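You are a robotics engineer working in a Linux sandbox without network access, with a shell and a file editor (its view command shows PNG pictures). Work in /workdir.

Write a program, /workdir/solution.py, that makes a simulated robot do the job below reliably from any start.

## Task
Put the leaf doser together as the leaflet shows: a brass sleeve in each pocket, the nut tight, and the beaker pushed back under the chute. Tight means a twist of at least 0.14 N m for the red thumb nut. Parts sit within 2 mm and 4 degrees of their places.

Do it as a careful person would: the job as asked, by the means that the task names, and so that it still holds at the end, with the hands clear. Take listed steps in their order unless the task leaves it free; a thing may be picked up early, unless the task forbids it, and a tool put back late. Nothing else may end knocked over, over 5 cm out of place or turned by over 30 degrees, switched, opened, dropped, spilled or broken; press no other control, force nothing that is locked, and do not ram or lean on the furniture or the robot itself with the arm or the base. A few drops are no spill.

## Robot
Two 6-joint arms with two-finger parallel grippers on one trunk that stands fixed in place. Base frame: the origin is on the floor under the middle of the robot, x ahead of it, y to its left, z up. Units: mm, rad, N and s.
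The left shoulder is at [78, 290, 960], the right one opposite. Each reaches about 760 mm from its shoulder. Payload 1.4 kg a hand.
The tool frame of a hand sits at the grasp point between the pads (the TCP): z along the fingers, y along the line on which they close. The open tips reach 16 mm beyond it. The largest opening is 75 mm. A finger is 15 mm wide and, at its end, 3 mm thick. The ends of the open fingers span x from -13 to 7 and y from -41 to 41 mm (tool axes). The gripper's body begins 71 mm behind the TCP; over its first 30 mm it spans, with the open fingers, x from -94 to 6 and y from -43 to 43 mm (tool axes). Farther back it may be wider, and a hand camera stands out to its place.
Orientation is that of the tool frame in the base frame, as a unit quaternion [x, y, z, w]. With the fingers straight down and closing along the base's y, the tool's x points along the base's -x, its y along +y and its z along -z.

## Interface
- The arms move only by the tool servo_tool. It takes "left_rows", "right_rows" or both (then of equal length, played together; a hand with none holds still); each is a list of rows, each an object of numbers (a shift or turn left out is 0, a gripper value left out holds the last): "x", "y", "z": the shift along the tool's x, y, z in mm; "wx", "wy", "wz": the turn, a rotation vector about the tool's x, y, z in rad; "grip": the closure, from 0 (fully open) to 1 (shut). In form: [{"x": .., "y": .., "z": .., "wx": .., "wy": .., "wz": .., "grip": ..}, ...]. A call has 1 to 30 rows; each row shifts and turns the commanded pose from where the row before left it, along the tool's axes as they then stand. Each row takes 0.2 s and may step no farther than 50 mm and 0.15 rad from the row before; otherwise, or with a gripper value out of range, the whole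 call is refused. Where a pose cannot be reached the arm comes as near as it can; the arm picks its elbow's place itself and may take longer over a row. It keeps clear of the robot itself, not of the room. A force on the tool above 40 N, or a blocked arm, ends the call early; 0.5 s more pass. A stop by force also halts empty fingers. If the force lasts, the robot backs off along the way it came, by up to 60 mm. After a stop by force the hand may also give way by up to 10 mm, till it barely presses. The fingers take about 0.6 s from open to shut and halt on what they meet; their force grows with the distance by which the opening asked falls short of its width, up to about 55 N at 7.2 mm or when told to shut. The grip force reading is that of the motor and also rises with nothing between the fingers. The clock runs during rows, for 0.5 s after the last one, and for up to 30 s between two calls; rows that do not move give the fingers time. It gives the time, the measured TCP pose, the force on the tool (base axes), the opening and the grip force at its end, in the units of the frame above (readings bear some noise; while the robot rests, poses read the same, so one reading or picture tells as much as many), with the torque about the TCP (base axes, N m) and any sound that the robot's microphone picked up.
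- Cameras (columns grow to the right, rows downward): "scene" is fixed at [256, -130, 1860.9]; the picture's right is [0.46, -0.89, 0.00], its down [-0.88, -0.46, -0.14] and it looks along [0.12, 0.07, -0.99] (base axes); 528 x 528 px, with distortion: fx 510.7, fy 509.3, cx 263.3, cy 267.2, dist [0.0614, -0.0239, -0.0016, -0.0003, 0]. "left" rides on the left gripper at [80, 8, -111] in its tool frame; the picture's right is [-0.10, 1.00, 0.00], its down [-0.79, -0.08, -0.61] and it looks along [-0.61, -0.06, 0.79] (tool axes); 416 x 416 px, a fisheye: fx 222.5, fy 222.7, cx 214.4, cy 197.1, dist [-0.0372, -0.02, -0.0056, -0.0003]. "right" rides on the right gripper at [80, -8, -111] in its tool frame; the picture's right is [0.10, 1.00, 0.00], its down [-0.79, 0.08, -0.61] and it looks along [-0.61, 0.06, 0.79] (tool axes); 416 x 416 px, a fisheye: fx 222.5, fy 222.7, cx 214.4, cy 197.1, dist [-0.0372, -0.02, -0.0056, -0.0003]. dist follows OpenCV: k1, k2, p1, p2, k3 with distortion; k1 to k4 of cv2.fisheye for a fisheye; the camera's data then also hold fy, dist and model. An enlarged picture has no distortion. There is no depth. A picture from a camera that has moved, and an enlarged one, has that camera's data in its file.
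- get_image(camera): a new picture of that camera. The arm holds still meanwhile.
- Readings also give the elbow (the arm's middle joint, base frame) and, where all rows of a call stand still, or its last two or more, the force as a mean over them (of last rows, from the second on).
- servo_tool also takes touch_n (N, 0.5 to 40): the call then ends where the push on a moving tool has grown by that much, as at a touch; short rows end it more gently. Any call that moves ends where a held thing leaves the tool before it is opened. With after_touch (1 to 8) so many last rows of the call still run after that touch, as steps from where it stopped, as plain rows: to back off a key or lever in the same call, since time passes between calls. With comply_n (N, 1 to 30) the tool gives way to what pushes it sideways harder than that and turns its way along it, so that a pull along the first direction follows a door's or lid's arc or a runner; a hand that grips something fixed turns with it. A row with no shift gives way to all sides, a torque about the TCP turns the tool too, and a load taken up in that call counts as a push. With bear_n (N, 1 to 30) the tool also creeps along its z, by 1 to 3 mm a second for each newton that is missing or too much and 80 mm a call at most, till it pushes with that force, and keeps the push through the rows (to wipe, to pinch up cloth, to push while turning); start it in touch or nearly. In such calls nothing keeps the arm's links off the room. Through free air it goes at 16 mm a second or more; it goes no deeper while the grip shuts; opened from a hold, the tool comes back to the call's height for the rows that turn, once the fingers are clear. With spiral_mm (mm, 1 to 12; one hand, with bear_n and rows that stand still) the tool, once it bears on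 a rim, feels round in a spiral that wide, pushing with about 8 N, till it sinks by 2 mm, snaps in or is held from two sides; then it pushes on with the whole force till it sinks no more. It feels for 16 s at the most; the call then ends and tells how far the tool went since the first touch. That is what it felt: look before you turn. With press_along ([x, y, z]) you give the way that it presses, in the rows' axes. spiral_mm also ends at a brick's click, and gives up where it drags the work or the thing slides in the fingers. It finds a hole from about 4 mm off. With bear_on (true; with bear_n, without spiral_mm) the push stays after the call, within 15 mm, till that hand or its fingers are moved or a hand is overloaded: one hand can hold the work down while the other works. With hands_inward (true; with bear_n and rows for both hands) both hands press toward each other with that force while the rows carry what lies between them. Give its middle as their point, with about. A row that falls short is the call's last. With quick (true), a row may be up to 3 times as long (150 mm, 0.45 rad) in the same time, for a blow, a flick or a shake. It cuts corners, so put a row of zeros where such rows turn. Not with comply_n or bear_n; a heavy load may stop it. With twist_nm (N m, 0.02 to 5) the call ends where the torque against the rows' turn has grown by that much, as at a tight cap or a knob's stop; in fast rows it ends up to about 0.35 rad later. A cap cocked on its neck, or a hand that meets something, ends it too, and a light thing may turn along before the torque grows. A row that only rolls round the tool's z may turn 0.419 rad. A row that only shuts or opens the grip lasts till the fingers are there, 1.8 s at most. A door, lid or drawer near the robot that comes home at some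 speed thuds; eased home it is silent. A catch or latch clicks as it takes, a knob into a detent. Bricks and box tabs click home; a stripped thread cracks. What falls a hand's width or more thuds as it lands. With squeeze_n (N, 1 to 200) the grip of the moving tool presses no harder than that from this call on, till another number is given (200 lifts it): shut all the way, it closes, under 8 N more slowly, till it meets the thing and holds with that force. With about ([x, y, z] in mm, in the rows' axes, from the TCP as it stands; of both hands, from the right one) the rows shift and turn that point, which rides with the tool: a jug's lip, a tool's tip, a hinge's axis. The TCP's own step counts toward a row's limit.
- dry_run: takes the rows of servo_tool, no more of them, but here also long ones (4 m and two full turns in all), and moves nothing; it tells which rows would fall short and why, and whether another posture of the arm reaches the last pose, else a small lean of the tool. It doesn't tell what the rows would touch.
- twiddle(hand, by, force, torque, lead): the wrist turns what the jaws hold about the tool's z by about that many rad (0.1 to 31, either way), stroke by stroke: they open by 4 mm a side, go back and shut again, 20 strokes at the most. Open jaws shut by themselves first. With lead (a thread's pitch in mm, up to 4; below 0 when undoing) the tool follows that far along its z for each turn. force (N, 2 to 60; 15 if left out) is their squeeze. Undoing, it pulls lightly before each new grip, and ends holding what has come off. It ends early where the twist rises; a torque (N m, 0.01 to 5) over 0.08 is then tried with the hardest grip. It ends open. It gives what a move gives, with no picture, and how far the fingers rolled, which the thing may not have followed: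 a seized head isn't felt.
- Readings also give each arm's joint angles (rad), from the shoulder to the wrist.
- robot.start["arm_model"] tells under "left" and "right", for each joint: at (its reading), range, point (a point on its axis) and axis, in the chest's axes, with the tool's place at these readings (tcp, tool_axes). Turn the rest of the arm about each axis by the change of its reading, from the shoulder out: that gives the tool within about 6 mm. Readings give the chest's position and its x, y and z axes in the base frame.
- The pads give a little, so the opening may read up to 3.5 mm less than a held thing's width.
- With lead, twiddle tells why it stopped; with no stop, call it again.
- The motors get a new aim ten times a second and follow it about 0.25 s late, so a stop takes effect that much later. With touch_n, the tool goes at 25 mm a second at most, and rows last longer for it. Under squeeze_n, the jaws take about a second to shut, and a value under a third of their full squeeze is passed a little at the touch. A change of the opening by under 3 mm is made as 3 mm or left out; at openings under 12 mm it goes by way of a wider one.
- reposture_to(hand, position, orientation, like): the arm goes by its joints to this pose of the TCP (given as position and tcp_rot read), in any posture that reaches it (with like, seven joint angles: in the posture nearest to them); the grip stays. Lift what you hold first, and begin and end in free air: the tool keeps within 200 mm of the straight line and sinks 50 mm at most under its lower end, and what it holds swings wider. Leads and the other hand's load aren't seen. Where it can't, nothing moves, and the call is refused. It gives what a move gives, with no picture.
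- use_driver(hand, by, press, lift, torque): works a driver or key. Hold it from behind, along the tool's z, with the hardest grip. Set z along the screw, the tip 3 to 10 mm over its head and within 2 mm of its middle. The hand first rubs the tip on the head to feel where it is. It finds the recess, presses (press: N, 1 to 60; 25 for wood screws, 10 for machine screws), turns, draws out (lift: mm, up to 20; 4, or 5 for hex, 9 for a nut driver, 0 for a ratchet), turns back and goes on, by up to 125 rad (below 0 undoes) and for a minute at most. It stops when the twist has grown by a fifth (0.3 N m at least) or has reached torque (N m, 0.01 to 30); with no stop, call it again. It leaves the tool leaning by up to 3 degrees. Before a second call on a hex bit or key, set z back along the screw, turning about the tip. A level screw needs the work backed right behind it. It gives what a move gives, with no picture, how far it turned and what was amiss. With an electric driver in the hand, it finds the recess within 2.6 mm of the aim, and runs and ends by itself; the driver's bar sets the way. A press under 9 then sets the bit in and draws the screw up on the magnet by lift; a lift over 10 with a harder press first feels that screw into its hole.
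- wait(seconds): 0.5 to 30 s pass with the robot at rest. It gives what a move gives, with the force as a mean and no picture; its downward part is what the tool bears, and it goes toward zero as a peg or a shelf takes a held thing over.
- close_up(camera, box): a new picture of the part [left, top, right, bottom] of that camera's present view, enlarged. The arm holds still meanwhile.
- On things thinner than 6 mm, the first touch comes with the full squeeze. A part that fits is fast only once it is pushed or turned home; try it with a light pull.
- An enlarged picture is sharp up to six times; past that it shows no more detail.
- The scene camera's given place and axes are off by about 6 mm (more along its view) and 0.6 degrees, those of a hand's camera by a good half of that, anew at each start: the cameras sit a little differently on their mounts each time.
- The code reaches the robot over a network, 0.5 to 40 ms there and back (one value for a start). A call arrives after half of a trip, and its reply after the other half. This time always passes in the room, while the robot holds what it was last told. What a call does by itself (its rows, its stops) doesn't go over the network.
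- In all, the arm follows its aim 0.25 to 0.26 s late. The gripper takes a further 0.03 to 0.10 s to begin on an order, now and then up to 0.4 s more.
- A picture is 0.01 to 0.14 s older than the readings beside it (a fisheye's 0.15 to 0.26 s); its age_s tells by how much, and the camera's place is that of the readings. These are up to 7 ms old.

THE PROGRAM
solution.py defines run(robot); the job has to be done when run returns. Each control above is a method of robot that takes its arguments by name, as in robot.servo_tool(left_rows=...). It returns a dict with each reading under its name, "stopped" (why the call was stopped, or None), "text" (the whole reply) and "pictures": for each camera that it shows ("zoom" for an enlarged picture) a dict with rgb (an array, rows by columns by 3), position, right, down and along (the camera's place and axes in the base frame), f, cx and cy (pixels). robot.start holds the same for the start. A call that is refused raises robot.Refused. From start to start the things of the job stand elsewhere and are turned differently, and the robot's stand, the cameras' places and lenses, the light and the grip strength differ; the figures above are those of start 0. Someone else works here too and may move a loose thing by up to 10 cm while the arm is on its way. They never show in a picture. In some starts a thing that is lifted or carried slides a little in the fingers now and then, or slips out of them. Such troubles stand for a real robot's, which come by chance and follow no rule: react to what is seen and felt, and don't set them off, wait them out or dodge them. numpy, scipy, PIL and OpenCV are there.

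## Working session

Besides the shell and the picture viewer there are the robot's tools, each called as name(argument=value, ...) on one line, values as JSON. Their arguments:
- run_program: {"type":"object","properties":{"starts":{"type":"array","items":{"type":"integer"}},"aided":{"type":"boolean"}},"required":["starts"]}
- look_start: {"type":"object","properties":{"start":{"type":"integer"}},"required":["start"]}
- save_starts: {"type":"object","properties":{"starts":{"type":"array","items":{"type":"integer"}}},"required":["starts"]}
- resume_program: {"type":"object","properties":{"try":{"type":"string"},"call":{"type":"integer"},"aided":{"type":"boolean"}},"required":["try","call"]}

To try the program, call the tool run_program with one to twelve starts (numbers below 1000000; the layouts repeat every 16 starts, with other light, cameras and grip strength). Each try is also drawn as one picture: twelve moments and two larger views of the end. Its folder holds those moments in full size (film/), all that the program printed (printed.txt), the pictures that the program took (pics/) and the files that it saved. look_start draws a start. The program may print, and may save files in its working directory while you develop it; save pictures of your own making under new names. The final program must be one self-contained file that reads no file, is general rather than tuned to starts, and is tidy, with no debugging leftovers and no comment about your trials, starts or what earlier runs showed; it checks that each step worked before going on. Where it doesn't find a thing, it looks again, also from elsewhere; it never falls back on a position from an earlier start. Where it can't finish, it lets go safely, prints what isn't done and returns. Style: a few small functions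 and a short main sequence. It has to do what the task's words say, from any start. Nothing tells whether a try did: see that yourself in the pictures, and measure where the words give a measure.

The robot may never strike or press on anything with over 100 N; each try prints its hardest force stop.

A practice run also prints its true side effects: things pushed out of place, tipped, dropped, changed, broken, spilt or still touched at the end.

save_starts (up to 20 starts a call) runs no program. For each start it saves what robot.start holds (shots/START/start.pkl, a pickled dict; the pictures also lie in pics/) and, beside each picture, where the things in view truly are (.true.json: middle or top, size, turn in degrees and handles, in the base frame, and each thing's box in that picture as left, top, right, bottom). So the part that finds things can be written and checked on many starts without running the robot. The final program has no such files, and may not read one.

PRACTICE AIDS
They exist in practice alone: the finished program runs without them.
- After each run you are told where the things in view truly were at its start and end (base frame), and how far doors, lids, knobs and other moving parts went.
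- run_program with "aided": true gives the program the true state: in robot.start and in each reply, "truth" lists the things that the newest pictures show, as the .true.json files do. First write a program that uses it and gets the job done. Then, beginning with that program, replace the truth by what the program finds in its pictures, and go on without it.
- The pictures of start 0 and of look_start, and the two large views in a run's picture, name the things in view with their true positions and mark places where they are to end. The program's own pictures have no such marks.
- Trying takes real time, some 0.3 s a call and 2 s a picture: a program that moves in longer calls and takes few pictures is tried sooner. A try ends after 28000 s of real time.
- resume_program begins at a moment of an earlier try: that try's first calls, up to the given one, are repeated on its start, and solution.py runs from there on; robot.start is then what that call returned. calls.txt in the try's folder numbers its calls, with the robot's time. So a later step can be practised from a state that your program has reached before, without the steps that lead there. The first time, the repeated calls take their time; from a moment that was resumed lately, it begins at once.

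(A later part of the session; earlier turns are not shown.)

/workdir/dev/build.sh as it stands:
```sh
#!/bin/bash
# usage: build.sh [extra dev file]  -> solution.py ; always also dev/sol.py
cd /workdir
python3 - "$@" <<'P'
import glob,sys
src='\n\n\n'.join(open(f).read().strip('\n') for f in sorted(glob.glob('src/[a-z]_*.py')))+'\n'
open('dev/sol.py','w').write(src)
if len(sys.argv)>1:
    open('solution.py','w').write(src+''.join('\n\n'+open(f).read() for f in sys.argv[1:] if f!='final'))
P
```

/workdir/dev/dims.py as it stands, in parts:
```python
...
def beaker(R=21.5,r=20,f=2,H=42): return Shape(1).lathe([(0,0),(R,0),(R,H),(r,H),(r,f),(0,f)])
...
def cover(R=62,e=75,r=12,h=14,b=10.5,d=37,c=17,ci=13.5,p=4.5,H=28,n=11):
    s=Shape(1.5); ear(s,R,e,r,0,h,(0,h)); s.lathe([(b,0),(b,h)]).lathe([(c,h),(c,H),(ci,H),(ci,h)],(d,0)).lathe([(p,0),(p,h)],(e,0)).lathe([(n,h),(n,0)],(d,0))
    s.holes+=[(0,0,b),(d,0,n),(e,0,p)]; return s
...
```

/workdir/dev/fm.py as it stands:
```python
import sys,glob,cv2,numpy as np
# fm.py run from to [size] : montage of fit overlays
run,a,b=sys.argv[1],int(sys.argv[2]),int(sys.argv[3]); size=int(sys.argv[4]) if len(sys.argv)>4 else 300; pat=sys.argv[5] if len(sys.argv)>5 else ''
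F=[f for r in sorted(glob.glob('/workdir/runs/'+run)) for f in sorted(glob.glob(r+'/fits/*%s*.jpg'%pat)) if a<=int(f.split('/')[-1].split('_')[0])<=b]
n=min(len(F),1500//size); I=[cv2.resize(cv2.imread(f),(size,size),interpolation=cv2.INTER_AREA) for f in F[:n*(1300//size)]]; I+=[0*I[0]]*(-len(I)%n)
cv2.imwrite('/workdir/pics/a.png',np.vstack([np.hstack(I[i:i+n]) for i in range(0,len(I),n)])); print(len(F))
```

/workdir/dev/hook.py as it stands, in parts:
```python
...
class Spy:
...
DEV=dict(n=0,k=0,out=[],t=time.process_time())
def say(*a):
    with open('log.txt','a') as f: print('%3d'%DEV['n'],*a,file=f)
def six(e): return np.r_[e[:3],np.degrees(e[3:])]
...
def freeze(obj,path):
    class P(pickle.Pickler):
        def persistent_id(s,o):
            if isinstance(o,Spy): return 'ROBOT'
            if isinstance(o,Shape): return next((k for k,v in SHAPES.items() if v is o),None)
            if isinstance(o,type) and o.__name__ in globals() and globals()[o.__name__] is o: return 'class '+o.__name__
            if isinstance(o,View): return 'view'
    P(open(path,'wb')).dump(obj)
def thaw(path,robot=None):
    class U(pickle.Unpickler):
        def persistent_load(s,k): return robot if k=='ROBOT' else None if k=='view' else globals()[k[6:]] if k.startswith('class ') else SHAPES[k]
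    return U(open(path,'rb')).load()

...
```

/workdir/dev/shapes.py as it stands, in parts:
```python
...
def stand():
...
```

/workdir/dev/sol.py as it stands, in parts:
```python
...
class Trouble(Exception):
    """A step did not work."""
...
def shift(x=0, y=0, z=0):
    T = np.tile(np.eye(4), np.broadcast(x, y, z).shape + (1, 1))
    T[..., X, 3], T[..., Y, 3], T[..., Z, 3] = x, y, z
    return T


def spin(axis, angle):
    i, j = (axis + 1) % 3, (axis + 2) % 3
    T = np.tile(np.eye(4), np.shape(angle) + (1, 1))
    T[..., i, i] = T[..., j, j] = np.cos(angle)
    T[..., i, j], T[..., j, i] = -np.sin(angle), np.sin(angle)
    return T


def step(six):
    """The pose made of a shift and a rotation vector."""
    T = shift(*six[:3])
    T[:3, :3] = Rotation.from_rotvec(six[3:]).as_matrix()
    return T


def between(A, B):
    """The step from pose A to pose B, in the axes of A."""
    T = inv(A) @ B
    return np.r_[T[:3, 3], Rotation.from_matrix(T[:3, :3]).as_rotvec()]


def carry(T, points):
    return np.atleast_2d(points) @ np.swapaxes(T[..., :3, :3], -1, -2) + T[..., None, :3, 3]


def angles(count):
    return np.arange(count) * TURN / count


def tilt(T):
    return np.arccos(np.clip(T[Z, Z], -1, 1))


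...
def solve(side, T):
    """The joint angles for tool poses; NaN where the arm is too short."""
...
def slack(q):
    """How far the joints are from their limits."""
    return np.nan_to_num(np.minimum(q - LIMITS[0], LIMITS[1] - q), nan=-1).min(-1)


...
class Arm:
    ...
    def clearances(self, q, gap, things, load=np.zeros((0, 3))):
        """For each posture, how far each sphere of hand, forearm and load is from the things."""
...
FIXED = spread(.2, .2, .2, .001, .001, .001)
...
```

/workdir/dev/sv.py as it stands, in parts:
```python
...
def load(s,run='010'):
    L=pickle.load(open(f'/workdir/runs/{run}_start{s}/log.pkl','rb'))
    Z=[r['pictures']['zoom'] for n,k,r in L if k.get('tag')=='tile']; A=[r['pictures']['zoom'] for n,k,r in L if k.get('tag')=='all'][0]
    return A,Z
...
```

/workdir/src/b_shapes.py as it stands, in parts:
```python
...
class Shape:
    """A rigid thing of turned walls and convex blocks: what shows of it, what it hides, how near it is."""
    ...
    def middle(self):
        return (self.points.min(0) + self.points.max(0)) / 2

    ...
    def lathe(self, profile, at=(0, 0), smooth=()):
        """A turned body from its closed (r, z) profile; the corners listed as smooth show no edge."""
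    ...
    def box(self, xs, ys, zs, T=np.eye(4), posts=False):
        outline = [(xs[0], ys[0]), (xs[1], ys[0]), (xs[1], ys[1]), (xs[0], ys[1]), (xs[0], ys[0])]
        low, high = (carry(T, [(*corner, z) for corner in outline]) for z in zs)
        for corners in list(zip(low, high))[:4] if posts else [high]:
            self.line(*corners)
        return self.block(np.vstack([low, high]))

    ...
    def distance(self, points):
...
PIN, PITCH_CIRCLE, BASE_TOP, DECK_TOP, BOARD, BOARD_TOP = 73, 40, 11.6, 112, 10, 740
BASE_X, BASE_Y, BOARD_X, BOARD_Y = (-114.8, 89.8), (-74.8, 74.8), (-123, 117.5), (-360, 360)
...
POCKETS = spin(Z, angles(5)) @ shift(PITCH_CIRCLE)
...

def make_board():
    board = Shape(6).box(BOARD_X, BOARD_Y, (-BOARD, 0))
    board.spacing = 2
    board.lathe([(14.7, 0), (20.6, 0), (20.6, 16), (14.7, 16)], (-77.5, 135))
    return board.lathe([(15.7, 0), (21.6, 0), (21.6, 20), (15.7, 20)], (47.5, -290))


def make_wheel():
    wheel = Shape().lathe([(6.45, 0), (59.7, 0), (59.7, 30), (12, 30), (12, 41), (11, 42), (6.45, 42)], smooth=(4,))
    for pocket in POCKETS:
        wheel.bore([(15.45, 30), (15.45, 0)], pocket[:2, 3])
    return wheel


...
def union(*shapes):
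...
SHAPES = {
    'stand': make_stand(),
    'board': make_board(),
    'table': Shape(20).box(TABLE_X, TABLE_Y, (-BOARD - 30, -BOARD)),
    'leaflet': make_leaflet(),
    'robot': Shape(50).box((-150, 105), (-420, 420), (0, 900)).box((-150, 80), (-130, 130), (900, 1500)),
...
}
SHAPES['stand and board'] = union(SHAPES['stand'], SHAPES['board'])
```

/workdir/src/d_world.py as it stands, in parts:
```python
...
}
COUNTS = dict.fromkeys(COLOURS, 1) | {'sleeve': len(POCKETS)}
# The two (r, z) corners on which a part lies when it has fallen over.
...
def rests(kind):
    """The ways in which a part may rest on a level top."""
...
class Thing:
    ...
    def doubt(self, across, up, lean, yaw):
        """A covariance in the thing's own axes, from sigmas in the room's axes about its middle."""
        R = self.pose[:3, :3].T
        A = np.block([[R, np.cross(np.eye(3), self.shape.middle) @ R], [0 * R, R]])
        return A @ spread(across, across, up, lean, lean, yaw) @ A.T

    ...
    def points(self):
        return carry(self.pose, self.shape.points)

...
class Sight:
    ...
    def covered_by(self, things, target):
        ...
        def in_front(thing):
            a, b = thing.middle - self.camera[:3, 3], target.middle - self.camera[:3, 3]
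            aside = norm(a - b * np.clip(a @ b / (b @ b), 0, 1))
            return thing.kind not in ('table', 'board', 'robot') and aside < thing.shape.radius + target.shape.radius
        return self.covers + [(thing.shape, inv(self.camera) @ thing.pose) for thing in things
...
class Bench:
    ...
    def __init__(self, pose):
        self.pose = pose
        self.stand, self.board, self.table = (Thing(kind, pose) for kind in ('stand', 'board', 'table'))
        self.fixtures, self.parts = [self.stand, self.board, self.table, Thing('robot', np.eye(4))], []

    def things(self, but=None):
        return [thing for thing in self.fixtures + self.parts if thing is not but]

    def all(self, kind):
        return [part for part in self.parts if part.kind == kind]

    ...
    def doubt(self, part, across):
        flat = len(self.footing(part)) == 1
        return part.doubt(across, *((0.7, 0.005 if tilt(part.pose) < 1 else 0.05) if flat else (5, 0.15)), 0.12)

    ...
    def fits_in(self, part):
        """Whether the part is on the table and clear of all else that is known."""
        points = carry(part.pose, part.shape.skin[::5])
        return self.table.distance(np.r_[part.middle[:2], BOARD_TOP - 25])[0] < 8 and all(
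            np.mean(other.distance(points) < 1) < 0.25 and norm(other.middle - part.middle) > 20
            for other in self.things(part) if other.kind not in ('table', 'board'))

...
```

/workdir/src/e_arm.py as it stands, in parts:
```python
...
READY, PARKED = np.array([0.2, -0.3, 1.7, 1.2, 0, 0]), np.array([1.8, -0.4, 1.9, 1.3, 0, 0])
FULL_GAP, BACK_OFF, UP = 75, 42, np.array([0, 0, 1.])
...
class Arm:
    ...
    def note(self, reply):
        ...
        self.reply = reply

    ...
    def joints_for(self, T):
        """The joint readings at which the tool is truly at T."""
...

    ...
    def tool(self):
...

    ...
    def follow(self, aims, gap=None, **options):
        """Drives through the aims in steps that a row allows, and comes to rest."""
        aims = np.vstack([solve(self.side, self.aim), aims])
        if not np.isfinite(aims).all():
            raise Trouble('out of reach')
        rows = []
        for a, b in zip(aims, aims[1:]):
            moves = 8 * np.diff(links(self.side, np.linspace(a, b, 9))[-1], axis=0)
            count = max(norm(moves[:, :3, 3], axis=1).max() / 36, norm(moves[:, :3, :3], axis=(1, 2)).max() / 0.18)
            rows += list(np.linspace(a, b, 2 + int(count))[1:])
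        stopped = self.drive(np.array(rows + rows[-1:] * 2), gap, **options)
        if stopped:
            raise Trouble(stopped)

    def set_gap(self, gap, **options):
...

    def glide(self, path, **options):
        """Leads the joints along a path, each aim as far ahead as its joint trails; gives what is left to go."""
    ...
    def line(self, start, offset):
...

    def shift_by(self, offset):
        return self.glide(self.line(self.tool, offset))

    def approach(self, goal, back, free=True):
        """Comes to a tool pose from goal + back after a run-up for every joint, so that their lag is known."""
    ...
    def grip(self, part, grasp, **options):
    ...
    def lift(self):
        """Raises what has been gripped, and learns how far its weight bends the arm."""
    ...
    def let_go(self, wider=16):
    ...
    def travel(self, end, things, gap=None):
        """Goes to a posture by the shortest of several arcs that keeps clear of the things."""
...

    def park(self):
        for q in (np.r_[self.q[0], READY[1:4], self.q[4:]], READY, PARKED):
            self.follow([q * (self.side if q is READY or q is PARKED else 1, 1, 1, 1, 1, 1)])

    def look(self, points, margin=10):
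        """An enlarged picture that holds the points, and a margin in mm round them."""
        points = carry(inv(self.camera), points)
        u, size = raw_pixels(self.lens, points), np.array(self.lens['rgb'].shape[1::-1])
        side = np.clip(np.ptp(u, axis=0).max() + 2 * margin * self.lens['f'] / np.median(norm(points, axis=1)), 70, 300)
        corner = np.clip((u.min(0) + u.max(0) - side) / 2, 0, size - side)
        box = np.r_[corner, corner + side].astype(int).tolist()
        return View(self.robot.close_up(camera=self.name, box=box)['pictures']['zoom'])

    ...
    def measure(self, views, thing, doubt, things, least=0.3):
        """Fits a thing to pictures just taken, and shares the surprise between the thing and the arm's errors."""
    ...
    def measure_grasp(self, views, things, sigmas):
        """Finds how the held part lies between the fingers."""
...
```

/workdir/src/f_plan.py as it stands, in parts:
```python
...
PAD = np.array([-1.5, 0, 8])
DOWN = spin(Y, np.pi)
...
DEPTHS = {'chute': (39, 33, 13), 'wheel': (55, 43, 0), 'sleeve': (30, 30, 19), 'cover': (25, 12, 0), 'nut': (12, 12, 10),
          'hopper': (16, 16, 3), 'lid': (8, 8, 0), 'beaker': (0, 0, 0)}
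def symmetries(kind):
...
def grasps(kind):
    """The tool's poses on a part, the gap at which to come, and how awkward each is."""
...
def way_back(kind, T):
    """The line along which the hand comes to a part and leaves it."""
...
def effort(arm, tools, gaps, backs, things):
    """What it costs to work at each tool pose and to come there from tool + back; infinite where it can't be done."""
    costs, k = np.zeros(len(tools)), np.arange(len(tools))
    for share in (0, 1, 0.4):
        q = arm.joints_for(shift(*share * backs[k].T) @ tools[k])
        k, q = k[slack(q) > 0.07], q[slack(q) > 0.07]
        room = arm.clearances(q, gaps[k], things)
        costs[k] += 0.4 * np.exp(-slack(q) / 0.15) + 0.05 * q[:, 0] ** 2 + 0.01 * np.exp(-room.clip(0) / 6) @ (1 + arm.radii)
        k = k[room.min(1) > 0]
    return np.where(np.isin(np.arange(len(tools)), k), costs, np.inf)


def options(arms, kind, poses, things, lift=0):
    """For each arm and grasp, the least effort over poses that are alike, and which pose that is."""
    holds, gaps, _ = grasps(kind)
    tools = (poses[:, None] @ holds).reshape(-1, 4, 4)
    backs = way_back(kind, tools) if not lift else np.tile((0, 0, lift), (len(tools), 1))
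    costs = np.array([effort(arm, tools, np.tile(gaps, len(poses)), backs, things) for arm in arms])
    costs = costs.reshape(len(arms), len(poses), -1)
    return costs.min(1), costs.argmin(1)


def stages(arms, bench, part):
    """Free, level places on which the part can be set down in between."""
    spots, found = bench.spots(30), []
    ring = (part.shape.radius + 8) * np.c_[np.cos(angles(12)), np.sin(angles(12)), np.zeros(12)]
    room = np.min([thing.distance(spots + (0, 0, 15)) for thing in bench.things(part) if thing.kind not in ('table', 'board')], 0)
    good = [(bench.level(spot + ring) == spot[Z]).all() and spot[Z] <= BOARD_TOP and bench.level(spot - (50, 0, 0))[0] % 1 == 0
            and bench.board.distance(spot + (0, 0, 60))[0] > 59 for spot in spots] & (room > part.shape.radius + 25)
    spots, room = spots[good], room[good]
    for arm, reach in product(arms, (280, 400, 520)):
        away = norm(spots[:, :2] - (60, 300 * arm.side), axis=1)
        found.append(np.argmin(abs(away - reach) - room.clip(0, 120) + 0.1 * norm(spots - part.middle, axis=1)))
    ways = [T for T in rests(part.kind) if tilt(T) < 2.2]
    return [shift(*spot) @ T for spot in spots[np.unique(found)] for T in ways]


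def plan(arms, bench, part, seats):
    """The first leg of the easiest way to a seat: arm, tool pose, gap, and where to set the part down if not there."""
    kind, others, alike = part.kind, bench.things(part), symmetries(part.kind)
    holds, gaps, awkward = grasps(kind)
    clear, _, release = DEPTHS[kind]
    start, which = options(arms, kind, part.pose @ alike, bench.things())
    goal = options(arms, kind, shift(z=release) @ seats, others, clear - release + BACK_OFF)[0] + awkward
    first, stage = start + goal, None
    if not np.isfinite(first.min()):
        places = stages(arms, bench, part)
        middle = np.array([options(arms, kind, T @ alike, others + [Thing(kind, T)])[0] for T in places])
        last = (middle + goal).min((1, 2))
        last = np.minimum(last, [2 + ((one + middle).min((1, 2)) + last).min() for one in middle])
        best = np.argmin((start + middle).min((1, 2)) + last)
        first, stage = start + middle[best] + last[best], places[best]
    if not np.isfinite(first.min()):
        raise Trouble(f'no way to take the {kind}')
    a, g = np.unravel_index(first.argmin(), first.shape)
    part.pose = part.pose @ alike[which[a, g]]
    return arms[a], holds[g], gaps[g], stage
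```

```bash
cd /workdir; python3 - <<'P'
import re
def sub(path,a,b,cnt=1):
    s=open(path).read(); assert a in s,(path,a); open(path,'w').write(s.replace(a,b,cnt))
# shapes: rings apart from the board
s=open('src/b_shapes.py').read()
a=s.index('def make_board():'); b=s.index('def make_wheel')
s=s[:a]+'''def make_rings():
    rings = Shape(2).lathe([(14.7, 0), (20.6, 0), (20.6, 16), (14.7, 16)], (-77.5, 135))
    return rings.lathe([(15.7, 0), (21.6, 0), (21.6, 20), (15.7, 20)], (47.5, -290))


'''+s[b:]
s=s.replace("    'board': make_board(),\n","    'board': Shape(6).box(BOARD_X, BOARD_Y, (-BOARD, 0)),\n    'rings': make_rings(),\n").replace("union(SHAPES['stand'], SHAPES['board'])","union(SHAPES['stand'], SHAPES['board'], SHAPES['rings'])")
open('src/b_shapes.py','w').write(s)
sub('src/d_world.py',"self.fixtures, self.parts = [self.stand, self.board, self.table, Thing('robot', np.eye(4))], []","self.fixtures = [self.stand, self.board, self.table, Thing('rings', pose), Thing('robot', np.eye(4))]\n        self.parts = []")
sub('src/d_world.py',"return thing.kind not in ('table', 'board', 'robot') and aside","return thing.kind not in ('table', 'board', 'rings', 'robot') and aside")
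sub('src/e_arm.py',"        if stopped:\n            raise Trouble(stopped)","        if stopped and not options.keys() & {'touch_n', 'twist_nm'}:\n            raise Trouble(stopped)")
sub('src/e_arm.py','''    def shift_by(self, offset):
        return self.glide(self.line(self.tool, offset))''','''    def shift_by(self, offset, **options):
        return self.glide(self.line(self.tool, offset), **options)''')
sub('src/f_plan.py',"    costs, k = np.zeros(len(tools)), np.arange(len(tools))\n","    costs, k = np.zeros(len(tools)), np.arange(len(tools))\n    gaps, backs = gaps + costs, backs + costs[:, None]\n")
sub('src/f_plan.py',"else np.tile((0, 0, lift), (len(tools), 1))","else lift * UP")
s=open('src/f_plan.py').read()
a=s.index('def stages('); b=s.index('def plan(')
s=s[:a]+'''def stages(arms, bench, part):
    """Poses in which the part can be set down in between, on free and level places."""
    spots, radius = bench.spots(30), part.shape.radius
    level = [bench.level(spots + offset) == spots[:, Z] for offset in (spin(Z, angles(12)) @ shift(radius + 20))[:, :3, 3]]
    room = np.min([thing.distance(spots + 12 * UP) for thing in bench.things(part) if thing.kind not in TOPS], 0)
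    faults = 1000 * ~np.all(level, 0) + 10 * (radius + 25 - room).clip(0) - room.clip(0, 120)
    best = {np.argmin(faults + abs(norm(spots[:, :2] - (60, 300 * arm.side), axis=1) - reach))
            for arm, reach in product(arms, (280, 400, 520))}
    return [shift(*spots[k]) @ T for k in best for T in rests(part.kind) if tilt(T) < 2.2]


'''+s[b:]
open('src/f_plan.py','w').write(s)
sub('src/d_world.py',"COUNTS = dict","TOPS = ('table', 'board')\nCOUNTS = dict")
sub('src/d_world.py',"if other.kind not in ('table', 'board'))","if other.kind not in TOPS)")
P
cat > src/h_job.py <<'P'
# ----------------------------------------------------------------- the job

# What each part goes onto, and where it then sits on that.
SEATS = {
    'chute': ('stand', [shift(-PITCH_CIRCLE, 0, DECK_TOP - 39)]),
    'wheel': ('stand', [shift(z=DECK_TOP)]),
    'sleeve': ('wheel', POCKETS),
    'cover': ('stand', [shift(z=142.4)]),
    'nut': ('stand', [shift(z=154.8)]),
    'hopper': ('cover', [shift(PITCH_CIRCLE, 0, 12)]),
    'lid': ('hopper', [shift(z=107.3)]),
    'beaker': ('stand', [shift(-88, 0, BASE_TOP)]),
}
FIRM, LOOSE = np.array([(.4, .2, .4, .008, .015, .008), (2.5, .7, 2.5, .03, .08, .03)])


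def host_of(bench, kind):
    return next(thing for thing in bench.things() if thing.kind == SEATS[kind][0])


def free_seats(bench, kind):
    """The poses on its host at which a part may end, all that look alike included."""
    host = host_of(bench, kind)
    taken = [part.pose[:3, 3] for part in bench.all(kind) if part.mounted]
    return np.concatenate([seat @ symmetries(kind) for seat in SEATS[kind][1]
                           if all(norm((host.pose @ seat)[:3, 3] - place) > 35 for place in taken)])


def take(arm, bench, part, hold, gap):
    """Looks at the part from close by, grips it and lifts it."""
    goal = part.pose @ hold
    arm.travel(arm.joints_for(shift(*way_back(part.kind, goal)) @ goal), bench.things(), gap)
    if not arm.measure([arm.look(part.points, 12)], part, bench.doubt(part, 4), bench.things()):
        raise Trouble(f'the {part.kind} is not where it was')
    goal = part.pose @ hold
    for _ in range(3):
        arm.approach(goal, way_back(part.kind, goal))
        if norm(between(arm.tool @ shift(*PAD), goal @ shift(*PAD))[:3]) < 2.2:
            break
    arm.grip(part, shift(y=-carry(inv(arm.tool) @ goal, PAD)[0, Y]) @ inv(arm.tool) @ part.pose, squeeze_n=200)
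    arm.lift()
    if not arm.measure_grasp([arm.look(carry(arm.tool @ arm.grasp, part.shape.points), 12)], bench.things(), 1.5 * LOOSE):
        raise Trouble(f'the {part.kind} is not in the fingers')


def easiest(arm, bench, poses, lift):
    """Of these poses of the held part, the index of the one that the arm reaches best from above."""
    costs = effort(arm, poses @ inv(arm.grasp), arm.gap + 8, lift * UP, bench.things(arm.held))
    if not np.isfinite(costs.min()):
        raise Trouble(f'the {arm.held.kind} cannot be put there as it is held')
    return costs.argmin()


def set_down(arm, bench, places):
    part = arm.held
    poses = np.concatenate([place @ symmetries(part.kind) for place in places])
    pose = poses[easiest(arm, bench, shift(z=4) @ poses, BACK_OFF)]
    arm.travel(arm.joints_for(shift(z=BACK_OFF) @ pose @ inv(arm.grasp)), bench.things())
    arm.approach(shift(z=10) @ pose @ inv(arm.grasp), 32 * UP)
    arm.shift_by(-22 * UP, touch_n=4)
    part.pose = pose
    arm.let_go()
    arm.shift_by(way_back(part.kind, arm.tool))


def look_at_fit(arm, bench, host, seat, sigmas, wide=False):
    """Measures the held part and its host; gives how far the part is from its seat."""
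    part = arm.held
    part.pose = arm.tool @ arm.grasp
    views = [arm.look(np.vstack([part.points, carry(host.pose @ seat, part.shape.points)]), 12)]
    if wide:
        views.insert(0, arm.look(bench.stand.points[bench.stand.shape.points[:, Z] > 95]))
    if not arm.measure_grasp(views[::-1], bench.things(), sigmas):
        raise Trouble(f'the {part.kind} is not in the fingers')
    if wide or host is bench.stand:
        arm.measure(views, bench.stand, FIXED, bench.things())
    if host is not bench.stand:
        arm.measure(views, host, host.doubt(0.3, 0.2, 0.003, 0.05 if host.kind == 'wheel' else 0.005), bench.things())
    part.pose = arm.tool @ arm.grasp
    return part.middle - carry(host.pose @ seat, part.shape.middle)[0]


def insert(arm, bench):
    """Brings the held part over its seat, feels it in and lets go."""
    part = arm.held
    host, seats, (clear, entry, release) = host_of(bench, part.kind), free_seats(bench, part.kind), DEPTHS[part.kind]
    seat = seats[easiest(arm, bench, shift(z=release + 4) @ host.pose @ seats, clear - release + BACK_OFF)]

    def above(height):
        return shift(z=height) @ host.pose @ seat @ inv(arm.grasp)
    arm.travel(arm.joints_for(above(clear + BACK_OFF)), bench.things())
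    arm.approach(above(clear + 16), 28 * UP)
    say('HIGH', look_at_fit(arm, bench, host, seat, LOOSE, wide=True))
    for attempt in range(14):
        arm.approach(above(entry + 7), (clear - entry + 28) * UP)
        offset = look_at_fit(arm, bench, host, seat, FIRM)
        say('HOVER', offset)
        if norm(offset[:2]) > 0.8 + 0.15 * attempt:
            continue
        arm.shift_by((release - 10) * UP - offset, touch_n=4)
        say('read', (arm.tool - above(0))[:3, 3], arm.reply[arm.name + '_contact_force'])
        offset = look_at_fit(arm, bench, host, seat, LOOSE)
        say('PROBE', offset)
        if offset[Z] < max(entry - 4, release + 2):
            break
    else:
        raise Trouble(f'the {part.kind} does not go in')
    if offset[Z] > release + 2:
        arm.shift_by((release - 10 - offset[Z]) * UP, touch_n=8)
        say('DOWN', (arm.tool - above(0))[:3, 3], arm.reply[arm.name + '_contact_force'])
    arm.let_go()
    part.pose, part.mounted = host.pose @ seat, True
    arm.shift_by(way_back(part.kind, arm.tool))
    arm.measure([arm.look(part.points, 12)], part, part.doubt(.5, 3, .03, .03), bench.things())
    say('END', six(between(host.pose @ seat, part.pose)))


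def tighten(arms, bench):
    """Turns the nut down stroke by stroke, until it is seated and has twice resisted a firm twist."""
    (nut,), (cover,), holds = bench.all('nut'), bench.all('cover'), grasps('nut')[0]
    seat, yaws = bench.pose @ SEATS['nut'][1][0], -angles(36)
    tools = (seat @ spin(Z, yaws) @ holds[:, None]).reshape(-1, 4, 4)
    costs = np.array([effort(arm, tools, 46, 8 * UP, bench.things(nut)) for arm in arms]).reshape(2, -1, 36)
    a, g, k = np.unravel_index(sum(np.roll(costs, -i, 2) for i in range(11)).argmin(), costs.shape)
    arm, stroke = choose(arms, arms[a]), seat @ spin(Z, yaws[k] - np.linspace(0, 1.75, 15)) @ holds[g]
    height, resisted = 7, 0
    arm.travel(arm.joints_for(shift(z=height + BACK_OFF) @ stroke[0]), bench.things(), 46)
    for count in range(45):
        views = [arm.look(np.vstack([cover.points, nut.points]), 5)]
        arm.measure(views, Thing('cover', cover.pose), FIXED, bench.things(cover))
        nut.pose = shift(z=height) @ seat
        if not arm.measure(views, nut, nut.doubt(.3, 2, .01, .01), bench.things()):
            raise Trouble('the nut is not on its stud')
        height = nut.pose[Z, 3] - cover.pose[Z, 3] - 12.4
        say('NUT', count, '%.1f' % height, resisted, carry(inv(nut.pose) @ arm.tool, PAD)[0])
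        if resisted >= 2 and height < 1:
            return arm.shift_by(BACK_OFF * UP)
        if not count:
            arm.approach(shift(z=height) @ stroke[0], BACK_OFF * UP)
        arm.set_gap(0, squeeze_n=40)
        arm.glide(arm.joints_for(shift(z=height - 2) @ stroke), twist_nm=0.25)
        resisted = resisted + 1 if arm.reply['stopped'] else 0
        arm.set_gap(46)
        back = arm.joints_for(shift(z=height) @ stroke)
        arm.glide(back[norm(back - arm.q, axis=1).argmin()::-1])
    raise Trouble('the nut does not get tight')


def push_beaker(arms, bench):
    """Pushes the beaker along the base with the fingertips until it stands in its stop."""
    (beaker,), home = bench.all('beaker'), bench.pose @ shift(-PITCH_CIRCLE, 0, BASE_TOP)
    for _ in range(4):
        way = home[:3, 3] - beaker.pose[:3, 3]
        pushes = (home @ spin(Z, np.linspace(-.3, .3, 7)) @ shift(-21, 0, 14))[:, None] @ spin(Y, -np.radians(range(50, 76, 5)))
        pushes = (pushes @ DOWN @ shift(5, 0, -14.3)).reshape(-1, 4, 4)
        backs = -(norm(way) + 14) * np.cross(pushes[:, :3, Y], UP)
        costs = np.array([effort(arm, pushes, 16, backs, bench.things(beaker)) for arm in arms])
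        costs += 0.1 * norm(np.cross(backs, way), axis=1) / norm(way)
        a, k = np.unravel_index(costs.argmin(), costs.shape)
        say('push', a, k, costs.min())
        arm, start = choose(arms, arms[a]), shift(*backs[k]) @ pushes[k]
        arm.travel(arm.joints_for(shift(z=BACK_OFF) @ start), bench.things(), 16)
        arm.measure([arm.look(beaker.points, 40)], bench.stand, FIXED, bench.things())
        arm.approach(start, BACK_OFF * UP)
        arm.shift_by(pushes[k][:3, 3] - arm.tool[:3, 3] - 8 * backs[k] / norm(backs[k]), touch_n=6)
        say('pushed', (arm.tool - pushes[k])[:3, 3], arm.reply[arm.name + '_contact_force'])
        arm.shift_by(-55 * home[:3, X] + 20 * UP)
        beaker.pose = home
        views = [arm.look(beaker.points, 50)]
        arm.measure(views, bench.stand, FIXED, bench.things())
        if not arm.measure(views, beaker, beaker.doubt(8, .3, .01, .01), bench.things()):
            raise Trouble('the beaker is not under the chute')
        say('BEAKER', six(between(home, beaker.pose)))
        if norm(beaker.pose[:2, 3] - home[:2, 3]) < 1.6:
            return
    raise Trouble('the beaker does not reach its stop')


def choose(arms, arm):
    """Gets the other arm out of this one's way."""
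    for other in arms:
        if other is not arm:
            other.park()
    return arm
P
python3 - <<'P'
s=open('/workdir/src/e_arm.py').read()
a=s.index('    def park(self):'); b=s.index('    def look(self')
s=s[:a]+'''    def park(self):
        """Draws the hand up and in, and swings it out of the scene camera's way."""
        if self.q[0] * self.side < PARKED[0] - 0.1:
            self.follow([np.r_[self.q[0], READY[1:4], self.q[4:]], PARKED * (self.side, 1, 1, 1, 1, 1)])

'''+s[b:]
open('/workdir/src/e_arm.py','w').write(s)
P
cat > dev/x_job.py <<'P'
def run(robot):
    robot=Spy(robot); cfg=eval(open('/workdir/dev/cfg.txt').read())
    try:
        DEV['n']=robot.n=cfg['call']
        arms,bench,sight,done=thaw(cfg['state'],robot)
        robot.start=pickle.load(open(cfg['start'],'rb'))
        for t in bench.things(): t.shape=SHAPES[t.kind]
        if cfg.get('nut'):
            bench.all('nut')[0].mounted=True; done=9; arms[1].note(robot.r.start); arms[1].shift_by(30*UP); tighten(arms,bench)
        for kind in (['chute','wheel']+['sleeve']*5+['cover','nut','hopper','lid','beaker'])[done:cfg['until']]:
            freeze((arms,bench,sight,done),'state%d.pkl'%robot.n); say('=====',kind,done,'%.0f'%time.process_time()); done+=1
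            part=min((p for p in bench.all(kind) if not p.mounted),key=lambda p:tilt(p.pose)%np.pi+p.middle[0]/1000)
            arm,hold,gap,stage=plan(arms,bench,part,host_of(bench,kind).pose@free_seats(bench,kind))
            say('plan',arm.name,'pitch %.0f'%np.degrees(np.arccos(-hold[2,2])),'stage',stage is not None,'%.0f'%time.process_time())
            take(choose(arms,arm),bench,part,hold,gap); say('taken',arm.gap,six(between(hold,inv(arm.grasp))))
            freeze((arms,bench,sight,done),'held%d.pkl'%robot.n)
            insert(arm,bench)
            if kind=='nut': tighten(arms,bench)
        freeze((arms,bench,sight,done),'state%d.pkl'%robot.n)
        push_beaker(arms,bench)
        for arm in arms: arm.park()
    finally:
        pickle.dump(robot.log,open('log.pkl','wb'))
P
echo "dict(until=12,call=310,state='/workdir/runs/018_start13/on310.pkl',start='/workdir/shots/13/start.pkl',nut=1)" > dev/cfg.txt; dev/build.sh dev/hook.py dev/x_job.py
```

```text
(no output)
```

resume_program(try="018_start13", call=310)

```text
start 13: the program crashed; ended at 836 s after 38 calls; force stops 0; side effects: doser hopper is still touched; picture: runs/020_start13/film.png
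truly, at the start (base frame, mm): copper chute middle [440.0, 125.0, 759.0], turned -90.0 degrees; dosing wheel middle [571.0, 169.0, 761.0], turned 72.0 degrees; brass dosing sleeve middle [443.0, 176.0, 755.0], turned 17.0 degrees; brass dosing sleeve middle [436.0, 401.0, 745.0], turned -5.0 degrees; brass dosing sleeve middle [421.0, 339.0, 755.0], turned -40.0 degrees; brass dosing sleeve middle [566.0, 372.0, 745.0], turned 24.0 degrees; brass dosing sleeve middle [507.0, 386.0, 745.0], turned -9.0 degrees; wheel cover middle [547.0, -182.0, 754.0], turned -98.0 degrees; steel hopper middle [597.0, -344.0, 797.0], turned 0.0 degrees; hopper lid middle [443.0, -310.0, 754.0], turned -90.0 degrees; catch beaker middle [421.0, -210.0, 761.0], turned -90.0 degrees; red thumb nut middle [402.0, -149.0, 756.0], turned 37.0 degrees
truly, at the end (base frame, mm): dosing wheel middle [518.0, -9.0, 873.0], turned 54.0 degrees; brass dosing sleeve middle [558.0, -9.0, 867.0], turned -56.0 degrees; wheel cover middle [529.0, -9.0, 896.0], turned -91.0 degrees; steel hopper middle [585.0, -344.0, 828.0], turned 5.0 degrees; hopper lid middle [443.0, -310.0, 754.0], turned -90.0 degrees; catch beaker middle [421.0, -210.0, 761.0], turned -90.0 degrees; red thumb nut middle [517.0, -10.0, 911.0], turned 12.0 degrees; doser stand middle [505.0, -10.0, 824.0], turned -90.0 degrees; leaf doser leaflet middle [822.0, -77.0, 863.0], turned -89.0 degrees; doser board middle [515.0, -10.0, 745.0], turned -90.0 degrees
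Traceback (most recent call last):
  File "solution.py", line 1369, in run
    insert(arm,bench)
    ~~~~~~^^^^^^^^^^^
  File "solution.py", line 1198, in insert
    seat = seats[easiest(arm, bench, shift(z=release + 4) @ host.pose @ seats, clear - release + BACK_OFF)]
                 ~~~~~~~^^^^^^^^^^^^^^^^^^^^^^^^^^^^^^^^^^^^^^^^^^^^^^^^^^^^^^^^^^^^^^^^^^^^^^^^^^^^^^^^^^
  File "solution.py", line 1161, in easiest
    raise Trouble(f'the {arm.held.kind} cannot be put there as it is held')
<run_path>.Trouble: the hopper cannot be put there as it is held
```

```bash
cd /workdir; cat runs/020_start13/log.txt | grep -v 'fit r' | cut -c1-200
```

```text
313 NUT 0 0.9 0 [ 1.6  1.  72.8]
314   app [-0.8 -0.3 -1.9] q [ -0.3  -9.9  27.7 -24.5   1.6  -1. ] F [0.3, -0.4, 1.5]
319 NUT 1 0.7 0 [-5.3  1.  23.2]
324 NUT 2 0.2 0 [-2.1 -5.5 25.3]
329 NUT 3 0.1 0 [-6.1  2.6 23.5]
331 STOP stopped in row 6 (right hand): the torque grew by the amount asked; the commanded pose is now the measured one
334 NUT 4 0.0 1 [ 2.3 -0.5 25.4]
336 STOP stopped in row 9 (right hand): the torque grew by the amount asked; the commanded pose is now the measured one
339 NUT 5 -0.0 2 [ 1.9 -0.8 25.3]
340 ===== hopper 9 5
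340 plan right pitch 48 stage False 5
343   app [-3.4 -0.5 -5.1] q [ 1.  10.1 -8.7 23.8 -7.  -3.2] F [-2.0, 1.2, 1.2]
344   app [-3.4  0.2 -4.2] q [ 1.   5.1 -1.7 16.8 -3.  -0.2] F [-3.3, 0.4, 0.2]
345   app [-2.4 -0.9 -2.6] q [-1.   1.1  5.3  1.8 -3.  -1.2] F [-3.3, 0.8, 0.4]
348 taken 4.1 [-1.2  1.7  2.4  1.   1.5  0.6]
```

```bash
cd /workdir; grep fit runs/020_start13/log.txt | tail -n 3| cut -c1-200; python3 dev/fm.py 020* 340 999 600
```

```text
339   fit r nut 0.52 [ 0.6 -0.  -0.   0.1 -0.   0. ] sd [0.5 0.6 2.  0.6 0.6 0.6] -> [0.3 0.5 0.2 0.5 0.5 0.6]
342   fit r hopper 0.52 [ 1.9 -2.  -1.7 -0.8 -0.   0.4] sd [5.5 5.6 3.2 0.7 0.6 6.9] -> [0.4 0.3 0.2 0.2 0.2 6.9]
348   fit r held hopper 0.51 [-2.7 -1.9 -2.  -0.2 -1.1  1.1] sd [13.3  4.9  4.1  2.6  6.9  2.6] -> [0.4 0.3 0.2 0.2 0.2 2.3]
2
```

View /workdir/pics/a.png

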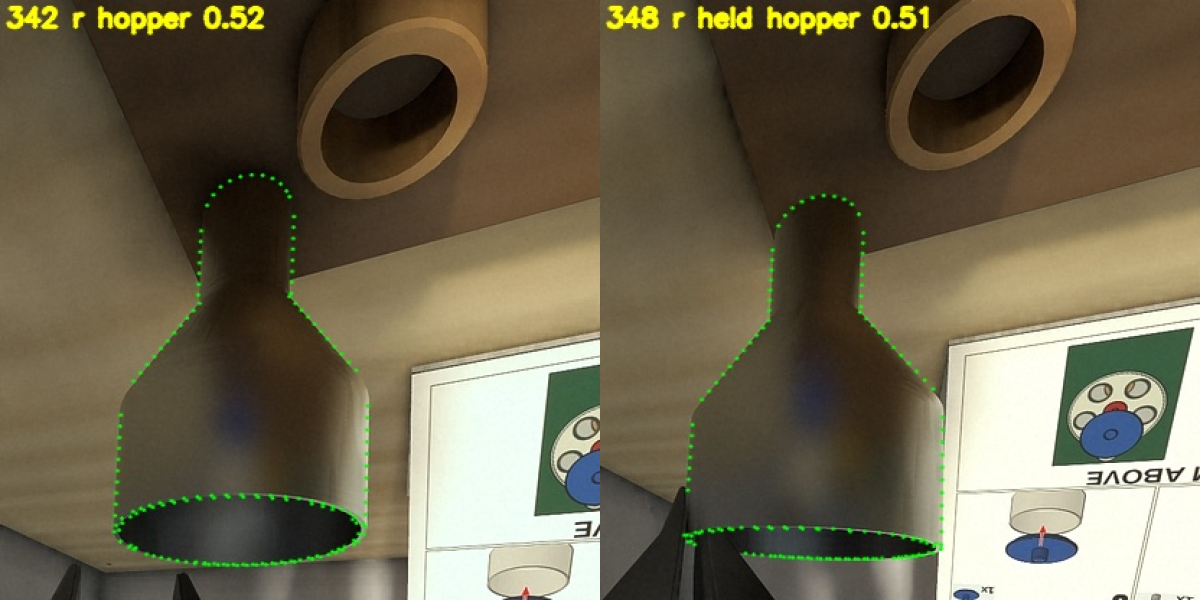

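```bash
cd /workdir; export OMP_NUM_THREADS=1; cat > dev/t9.py <<'P'
exec(open('/workdir/dev/sol.py').read()); exec(open('/workdir/dev/hook.py').read())
arms,bench,sight,done=thaw('/workdir/runs/020_start13/held348.pkl')
arm=arms[1]; part=arm.held; host=host_of(bench,'hopper'); seats=free_seats(bench,'hopper')
for h in (7,62):
    q=arm.joints_for(shift(z=h)@host.pose@seats@inv(arm.grasp)); k=np.argsort(-slack(q))[:4]; print(slack(q)[k]*1000, q[k]*1000, arm.clearances(q[k],np.full(4,12.),bench.things(part)).min(1))
a0=thaw('/workdir/runs/018_start13/on310.pkl')[0][1]; aim=a0.aim; print(a0.lags*1000)
for n,name,kw,r in pickle.load(open('/workdir/runs/020_start13/log.pkl','rb'))[:16]:
    if name!='servo_tool': continue
    A=[]
    for row in kw['right_rows']: aim=aim@step(np.array([row[k] for k in ('x','y','z','wx','wy','wz')])); A.append(solve(-1,aim))
    a0.note(r); print(n,len(A),'aim-q',(A[-1]-a0.q)*1000,'q',a0.q*1000)
    if n==314: print((np.array(A)-a0.q)*1000)
P
python3 dev/t9.py
```

```text
[448.8 448.3 385.3 379.3] [[ 471.4  741.   848.8  831.4 -106.1   28.5]
 [ 506.9  737.9  848.3  862.5 -256.1  178.3]
 [ 437.9  777.9  785.3  852.8   44.8 -115. ]
 [ 542.6  771.3  779.3  950.9 -400.2  340.3]] [52. 52. 52. 52.]
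[-1000. -1000. -1000. -1000.] [[nan nan nan nan nan nan]
 [nan nan nan nan nan nan]
 [nan nan nan nan nan nan]
 [nan nan nan nan nan nan]] [52. 52. 52. 52.]
[[ -4.  -17.  -10.  -15.   -8.   -7. ]
 [  1.7  21.9   9.9   8.    7.7   4.2]]
311 8 aim-q [ -3.9   2.  -26.8  25.    2.5  -6.3] q [ 384.   792.   997.   871.   711.8 -853. ]
312 5 aim-q [-0.9 -6.  -9.7 15.5 -3.6 -2.4] q [ 384.   803.   883.   967.   711.8 -853. ]
314 13 aim-q [  2.1  31.7 -17.8   9.4   5.8   5.4] q [ 384.   775.  1115.   757.   710.8 -852. ]
[[  -0.8   22.3 -242.   218.9   -3.    -4.1]
 [  -3.4    2.9 -203.9  185.3   -0.9   -6.1]
 [ -19.8  -24.4 -196.5  181.3  -25.2  -21.7]
 [ -19.8  -24.4 -196.5  181.3  -25.2  -21.7]
 [  -8.9   14.9 -166.8  155.2   -3.9   -5.9]
 [  -3.2   24.3 -138.2  129.4    0.4   -0.1]
 [   1.9   30.5 -111.2  104.2    5.9    5.2]
 [   2.2   23.   -85.3   79.     5.4    5.8]
 [   2.    24.1  -63.1   56.9    6.2    4.9]
 [   2.    30.2  -39.6   32.9    5.9    5.3]
 [   2.1   31.7  -17.8    9.4    5.8    5.4]
 [   2.1   31.7  -17.8    9.4    5.8    5.4]
 [   2.1   31.7  -17.8    9.4    5.8    5.4]]
315 3 aim-q [  2.1  28.7 -17.8   7.4   4.8  -1.6] q [ 384.   778.  1115.   759.   711.8 -845. ]
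316 22 aim-q [ -1.8  37.4 -33.4  24.2 -10.6  22.7] q [ 717.   810.  1049.   836.  -729.2  794. ]
317 3 aim-q [ -1.8  23.4 -19.4  17.2 -10.6  15.7] q [ 717.   824.  1035.   843.  -729.2  801. ]
318 22 aim-q [ -5.7  24.4 -25.5  11.2  -2.3 -12. ] q [ 386.   787.  1103.   778.   717.8 -846. ]
320 3 aim-q [ -3.7  22.4 -25.5  25.2   8.7  -8. ] q [ 384.   789.  1103.   764.   706.8 -850. ]
321 22 aim-q [ -1.6  27.9 -24.1  16.9 -12.2  19. ] q [ 716.   820.  1037.   843.  -728.2  796. ]
322 3 aim-q [ -1.6  27.9 -25.1  18.9  -9.2  14. ] q [ 716.   820.  1038.   841.  -731.2  801. ]
323 22 aim-q [ -0.5  31.8 -31.6   6.3  13.7 -15.5] q [ 380.   780.  1107.   782.   701.8 -845. ]
325 3 aim-q [ -0.5  17.8 -11.6   1.3  -0.3  -7.5] q [ 380.   794.  1087.   787.   715.8 -853. ]
326 22 aim-q [ -2.2  31.3 -20.1   9.6  -9.8  19.6] q [ 719.   819.  1033.   852.  -729.2  794. ]
```

```bash
cd /workdir; export OMP_NUM_THREADS=1; cat > dev/t9.py <<'P'
exec(open('/workdir/dev/sol.py').read()); exec(open('/workdir/dev/hook.py').read())
a0=thaw('/workdir/runs/017_start13/on290.pkl')[0][1]; aim=a0.aim; print(a0.lags*1000)
for n,name,kw,r in pickle.load(open('/workdir/runs/018_start13/log.pkl','rb'))[:26]:
    if name!='servo_tool': continue
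    for row in kw['right_rows']: aim=aim@step(np.array([row[k] for k in ('x','y','z','wx','wy','wz')]))
    a0.note(r); print(n,'aim-q',(solve(-1,aim)-a0.q)*1000,'q',a0.q*1000,r['right_position'])
    if n==310: print(between(aim,thaw('/workdir/runs/018_start13/on310.pkl')[0][1].aim))
r=pickle.load(open('/workdir/runs/020_start13/log.pkl','rb'))[0]; print(r[2]); print(r[3]['text'])
P
python3 dev/t9.py; sed -n '305,314p' runs/020_start13/calls.txt
```

```text
[[ -4.  -17.  -10.  -15.   -8.   -7. ]
 [  1.7  21.9   9.9   8.    7.7   4.2]]
292 aim-q [ -3.2  22.  -23.8  18.8   4.4  -6. ] q [ 382.   784.  1093.   778.   711.8 -857. ] [526.5, -22.5, 920.9]
293 aim-q [ -1.8  29.8 -23.3  17.4 -12.1  20.8] q [ 716.   813.  1031.   850.  -728.2  791. ] [518.1, -17.7, 922.3]
294 aim-q [-2.8 13.8 -8.3  7.4 -5.1  5.8] q [ 717.   829.  1016.   860.  -735.2  806. ] [518.6, -17.2, 918.8]
295 aim-q [ -4.9  22.5 -23.1  18.7   1.8 -13.2] q [ 384.   784.  1094.   777.   715.8 -850. ] [525.3, -21.2, 920.9]
297 aim-q [ -2.9  21.5 -20.1  17.7   5.8  -8.2] q [ 382.   785.  1091.   778.   711.8 -855. ] [526.7, -22.0, 920.7]
298 aim-q [ -1.9  28.1 -19.1  15.6  -6.9  16.4] q [ 716.   815.  1028.   850.  -733.2  796. ] [518.4, -17.6, 922.1]
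299 aim-q [ -1.9  23.1 -17.1  12.6  -6.9   7.4] q [ 716.   820.  1026.   853.  -733.2  805. ] [518.4, -17.4, 920.1]
300 aim-q [ -5.1  29.  -35.7  28.3   5.7 -10.5] q [ 384.   778.  1107.   766.   711.8 -852. ] [525.6, -22.1, 920.8]
302 aim-q [ -3.1  23.  -22.7  19.3   5.7  -5.5] q [ 382.   784.  1094.   775.   711.8 -857. ] [526.7, -22.1, 920.4]
303 aim-q [ -1.5  23.8 -10.    6.1  -3.5  12.9] q [ 716.   820.  1021.   859.  -736.2  799. ] [518.2, -18.0, 921.8]
304 aim-q [-1.5 19.8 -8.   5.1 -3.5 12.9] q [ 716.   824.  1019.   860.  -736.2  799. ] [518.5, -17.9, 921.0]
305 aim-q [ -4.2  25.  -29.9  24.1   4.7 -14.3] q [ 384.   782.  1105.   768.   711.8 -848. ] [524.8, -21.7, 918.5]
307 aim-q [ -2.2  23.  -27.9  28.1   4.7  -7.3] q [ 382.   784.  1103.   764.   711.8 -855. ] [526.7, -22.2, 918.5]
308 aim-q [ -0.1  31.7 -33.8  29.3 -12.4  21.4] q [ 714.   812.  1045.   834.  -728.2  791. ] [518.1, -17.9, 919.6]
309 aim-q [ -2.1  26.7 -30.8  25.3  -5.4  13.4] q [ 716.   817.  1042.   838.  -735.2  799. ] [518.5, -18.6, 918.4]
310 aim-q [ -4.9  22.3 -21.5  20.5   9.4  -9.5] q [ 384.   785.  1096.   771.   706.8 -853. ] [527.0, -22.5, 919.5]
[-0.  0.  0. -0.  0. -0.]
312 aim-q [ -2.9  22.3 -23.5  21.5   2.4  -9.5] q [ 382.   785.  1098.   770.   713.8 -853. ] [526.7, -21.9, 919.5]
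313 aim-q [ -2.6  27.9 -20.5  17.2  -4.4  19.6] q [ 717.   815.  1035.   843.  -735.2  792. ] [518.4, -17.7, 920.7]
314 aim-q [ -2.6  29.9 -23.5  19.2  -4.4   8.6] q [ 717.   813.  1038.   841.  -735.2  803. ] [518.3, -17.4, 920.6]
315 aim-q [ -6.4  26.8 -32.8  27.7   5.3 -16.2] q [ 386.   780.  1110.   761.   711.8 -846. ] [524.9, -20.8, 919.5]
{'right_rows': [{'x': 1.9, 'y': 0.1, 'z': 2.0, 'wx': 0.001, 'wy': 0.001, 'wz': 0.001}, {'x': -9.9, 'y': -0.0, 'z': -8.6, 'wx': 0.008, 'wy': -0.007, 'wz': -0.009}, {'x': -7.7, 'y': 0.1, 'z': -6.8, 'wx': 0.005, 'wy': -0.004, 'wz': -0.005}, {'x': -5.5, 'y': 0.1, 'z': -4.9, 'wx': 0.001, 'wy': -0.002, 'wz': -0.002}, {'x': -3.1, 'y': 0.1, 'z': -2.9, 'wx': -0.002, 'wy': 0.002, 'wz': 0.002}, {'x': -0.6, 'y': 0.2, 'z': -0.5, 'wx': -0.005, 'wy': 0.005, 'wz': 0.007}, {'x': 0.0, 'y': -0.0, 'z': -0.0, 'wx': -0.0, 'wy': 0.0, 'wz': -0.0}, {'x': 0.0, 'y': -0.0, 'z': -0.0, 'wx': -0.0, 'wy': 0.0, 'wz': -0.0}]}
time_s: 743.0
left_position: [14.1, 489.4, 1039.9]
left_tcp_rot: [0.773, -0.611, -0.135, -0.105]
left_contact_force: [-0.4, -0.9, -0.2]
left_mean force: [-0.1, 0.28, -0.06]
left_torque: [0.01, 0.01, 0.0]
left_finger_gap: 44.0
left_gripper_force: 0.0
left_joint angles: [-1.806, -0.408, 0.0, 1.902, 1.304, 1.573, -0.003]
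left_elbow: [80.0, 218.1, 1202.0]
right_position: [526.9, -21.7, 941.2]
right_tcp_rot: [-0.595, 0.694, 0.277, 0.296]
right_contact_force: [-0.7, 0.1, -1.3]
right_mean force: [-2.4, -0.57, -1.13]
right_torque: [-0.01, 0.0, -0.02]
right_finger_gap: 45.9
right_gripper_force: 0.2
right_joint angles: [0.384, 0.792, 0.0, 0.997, 0.871, 0.859, -0.853]
right_elbow: [252.9, -222.1, 1145.0]
right joints allow a turn about the tool's z of: [2.967, -1.222]
chest position: [0.2, -0.2, 959.8]
chest axes: [[1.0, 0.0, 0.0], [0.0, 1.0, 0.0], [0.0, 0.0, 1.0]]
305 726.4 s servo_tool
306 726.4 s close_up
307 729.4 s servo_tool
308 734.8 s servo_tool
309 736.1 s servo_tool
310 740.9 s servo_tool
311 743.0 s servo_tool
312 745.3 s servo_tool
313 745.4 s close_up
314 749.3 s servo_tool
```

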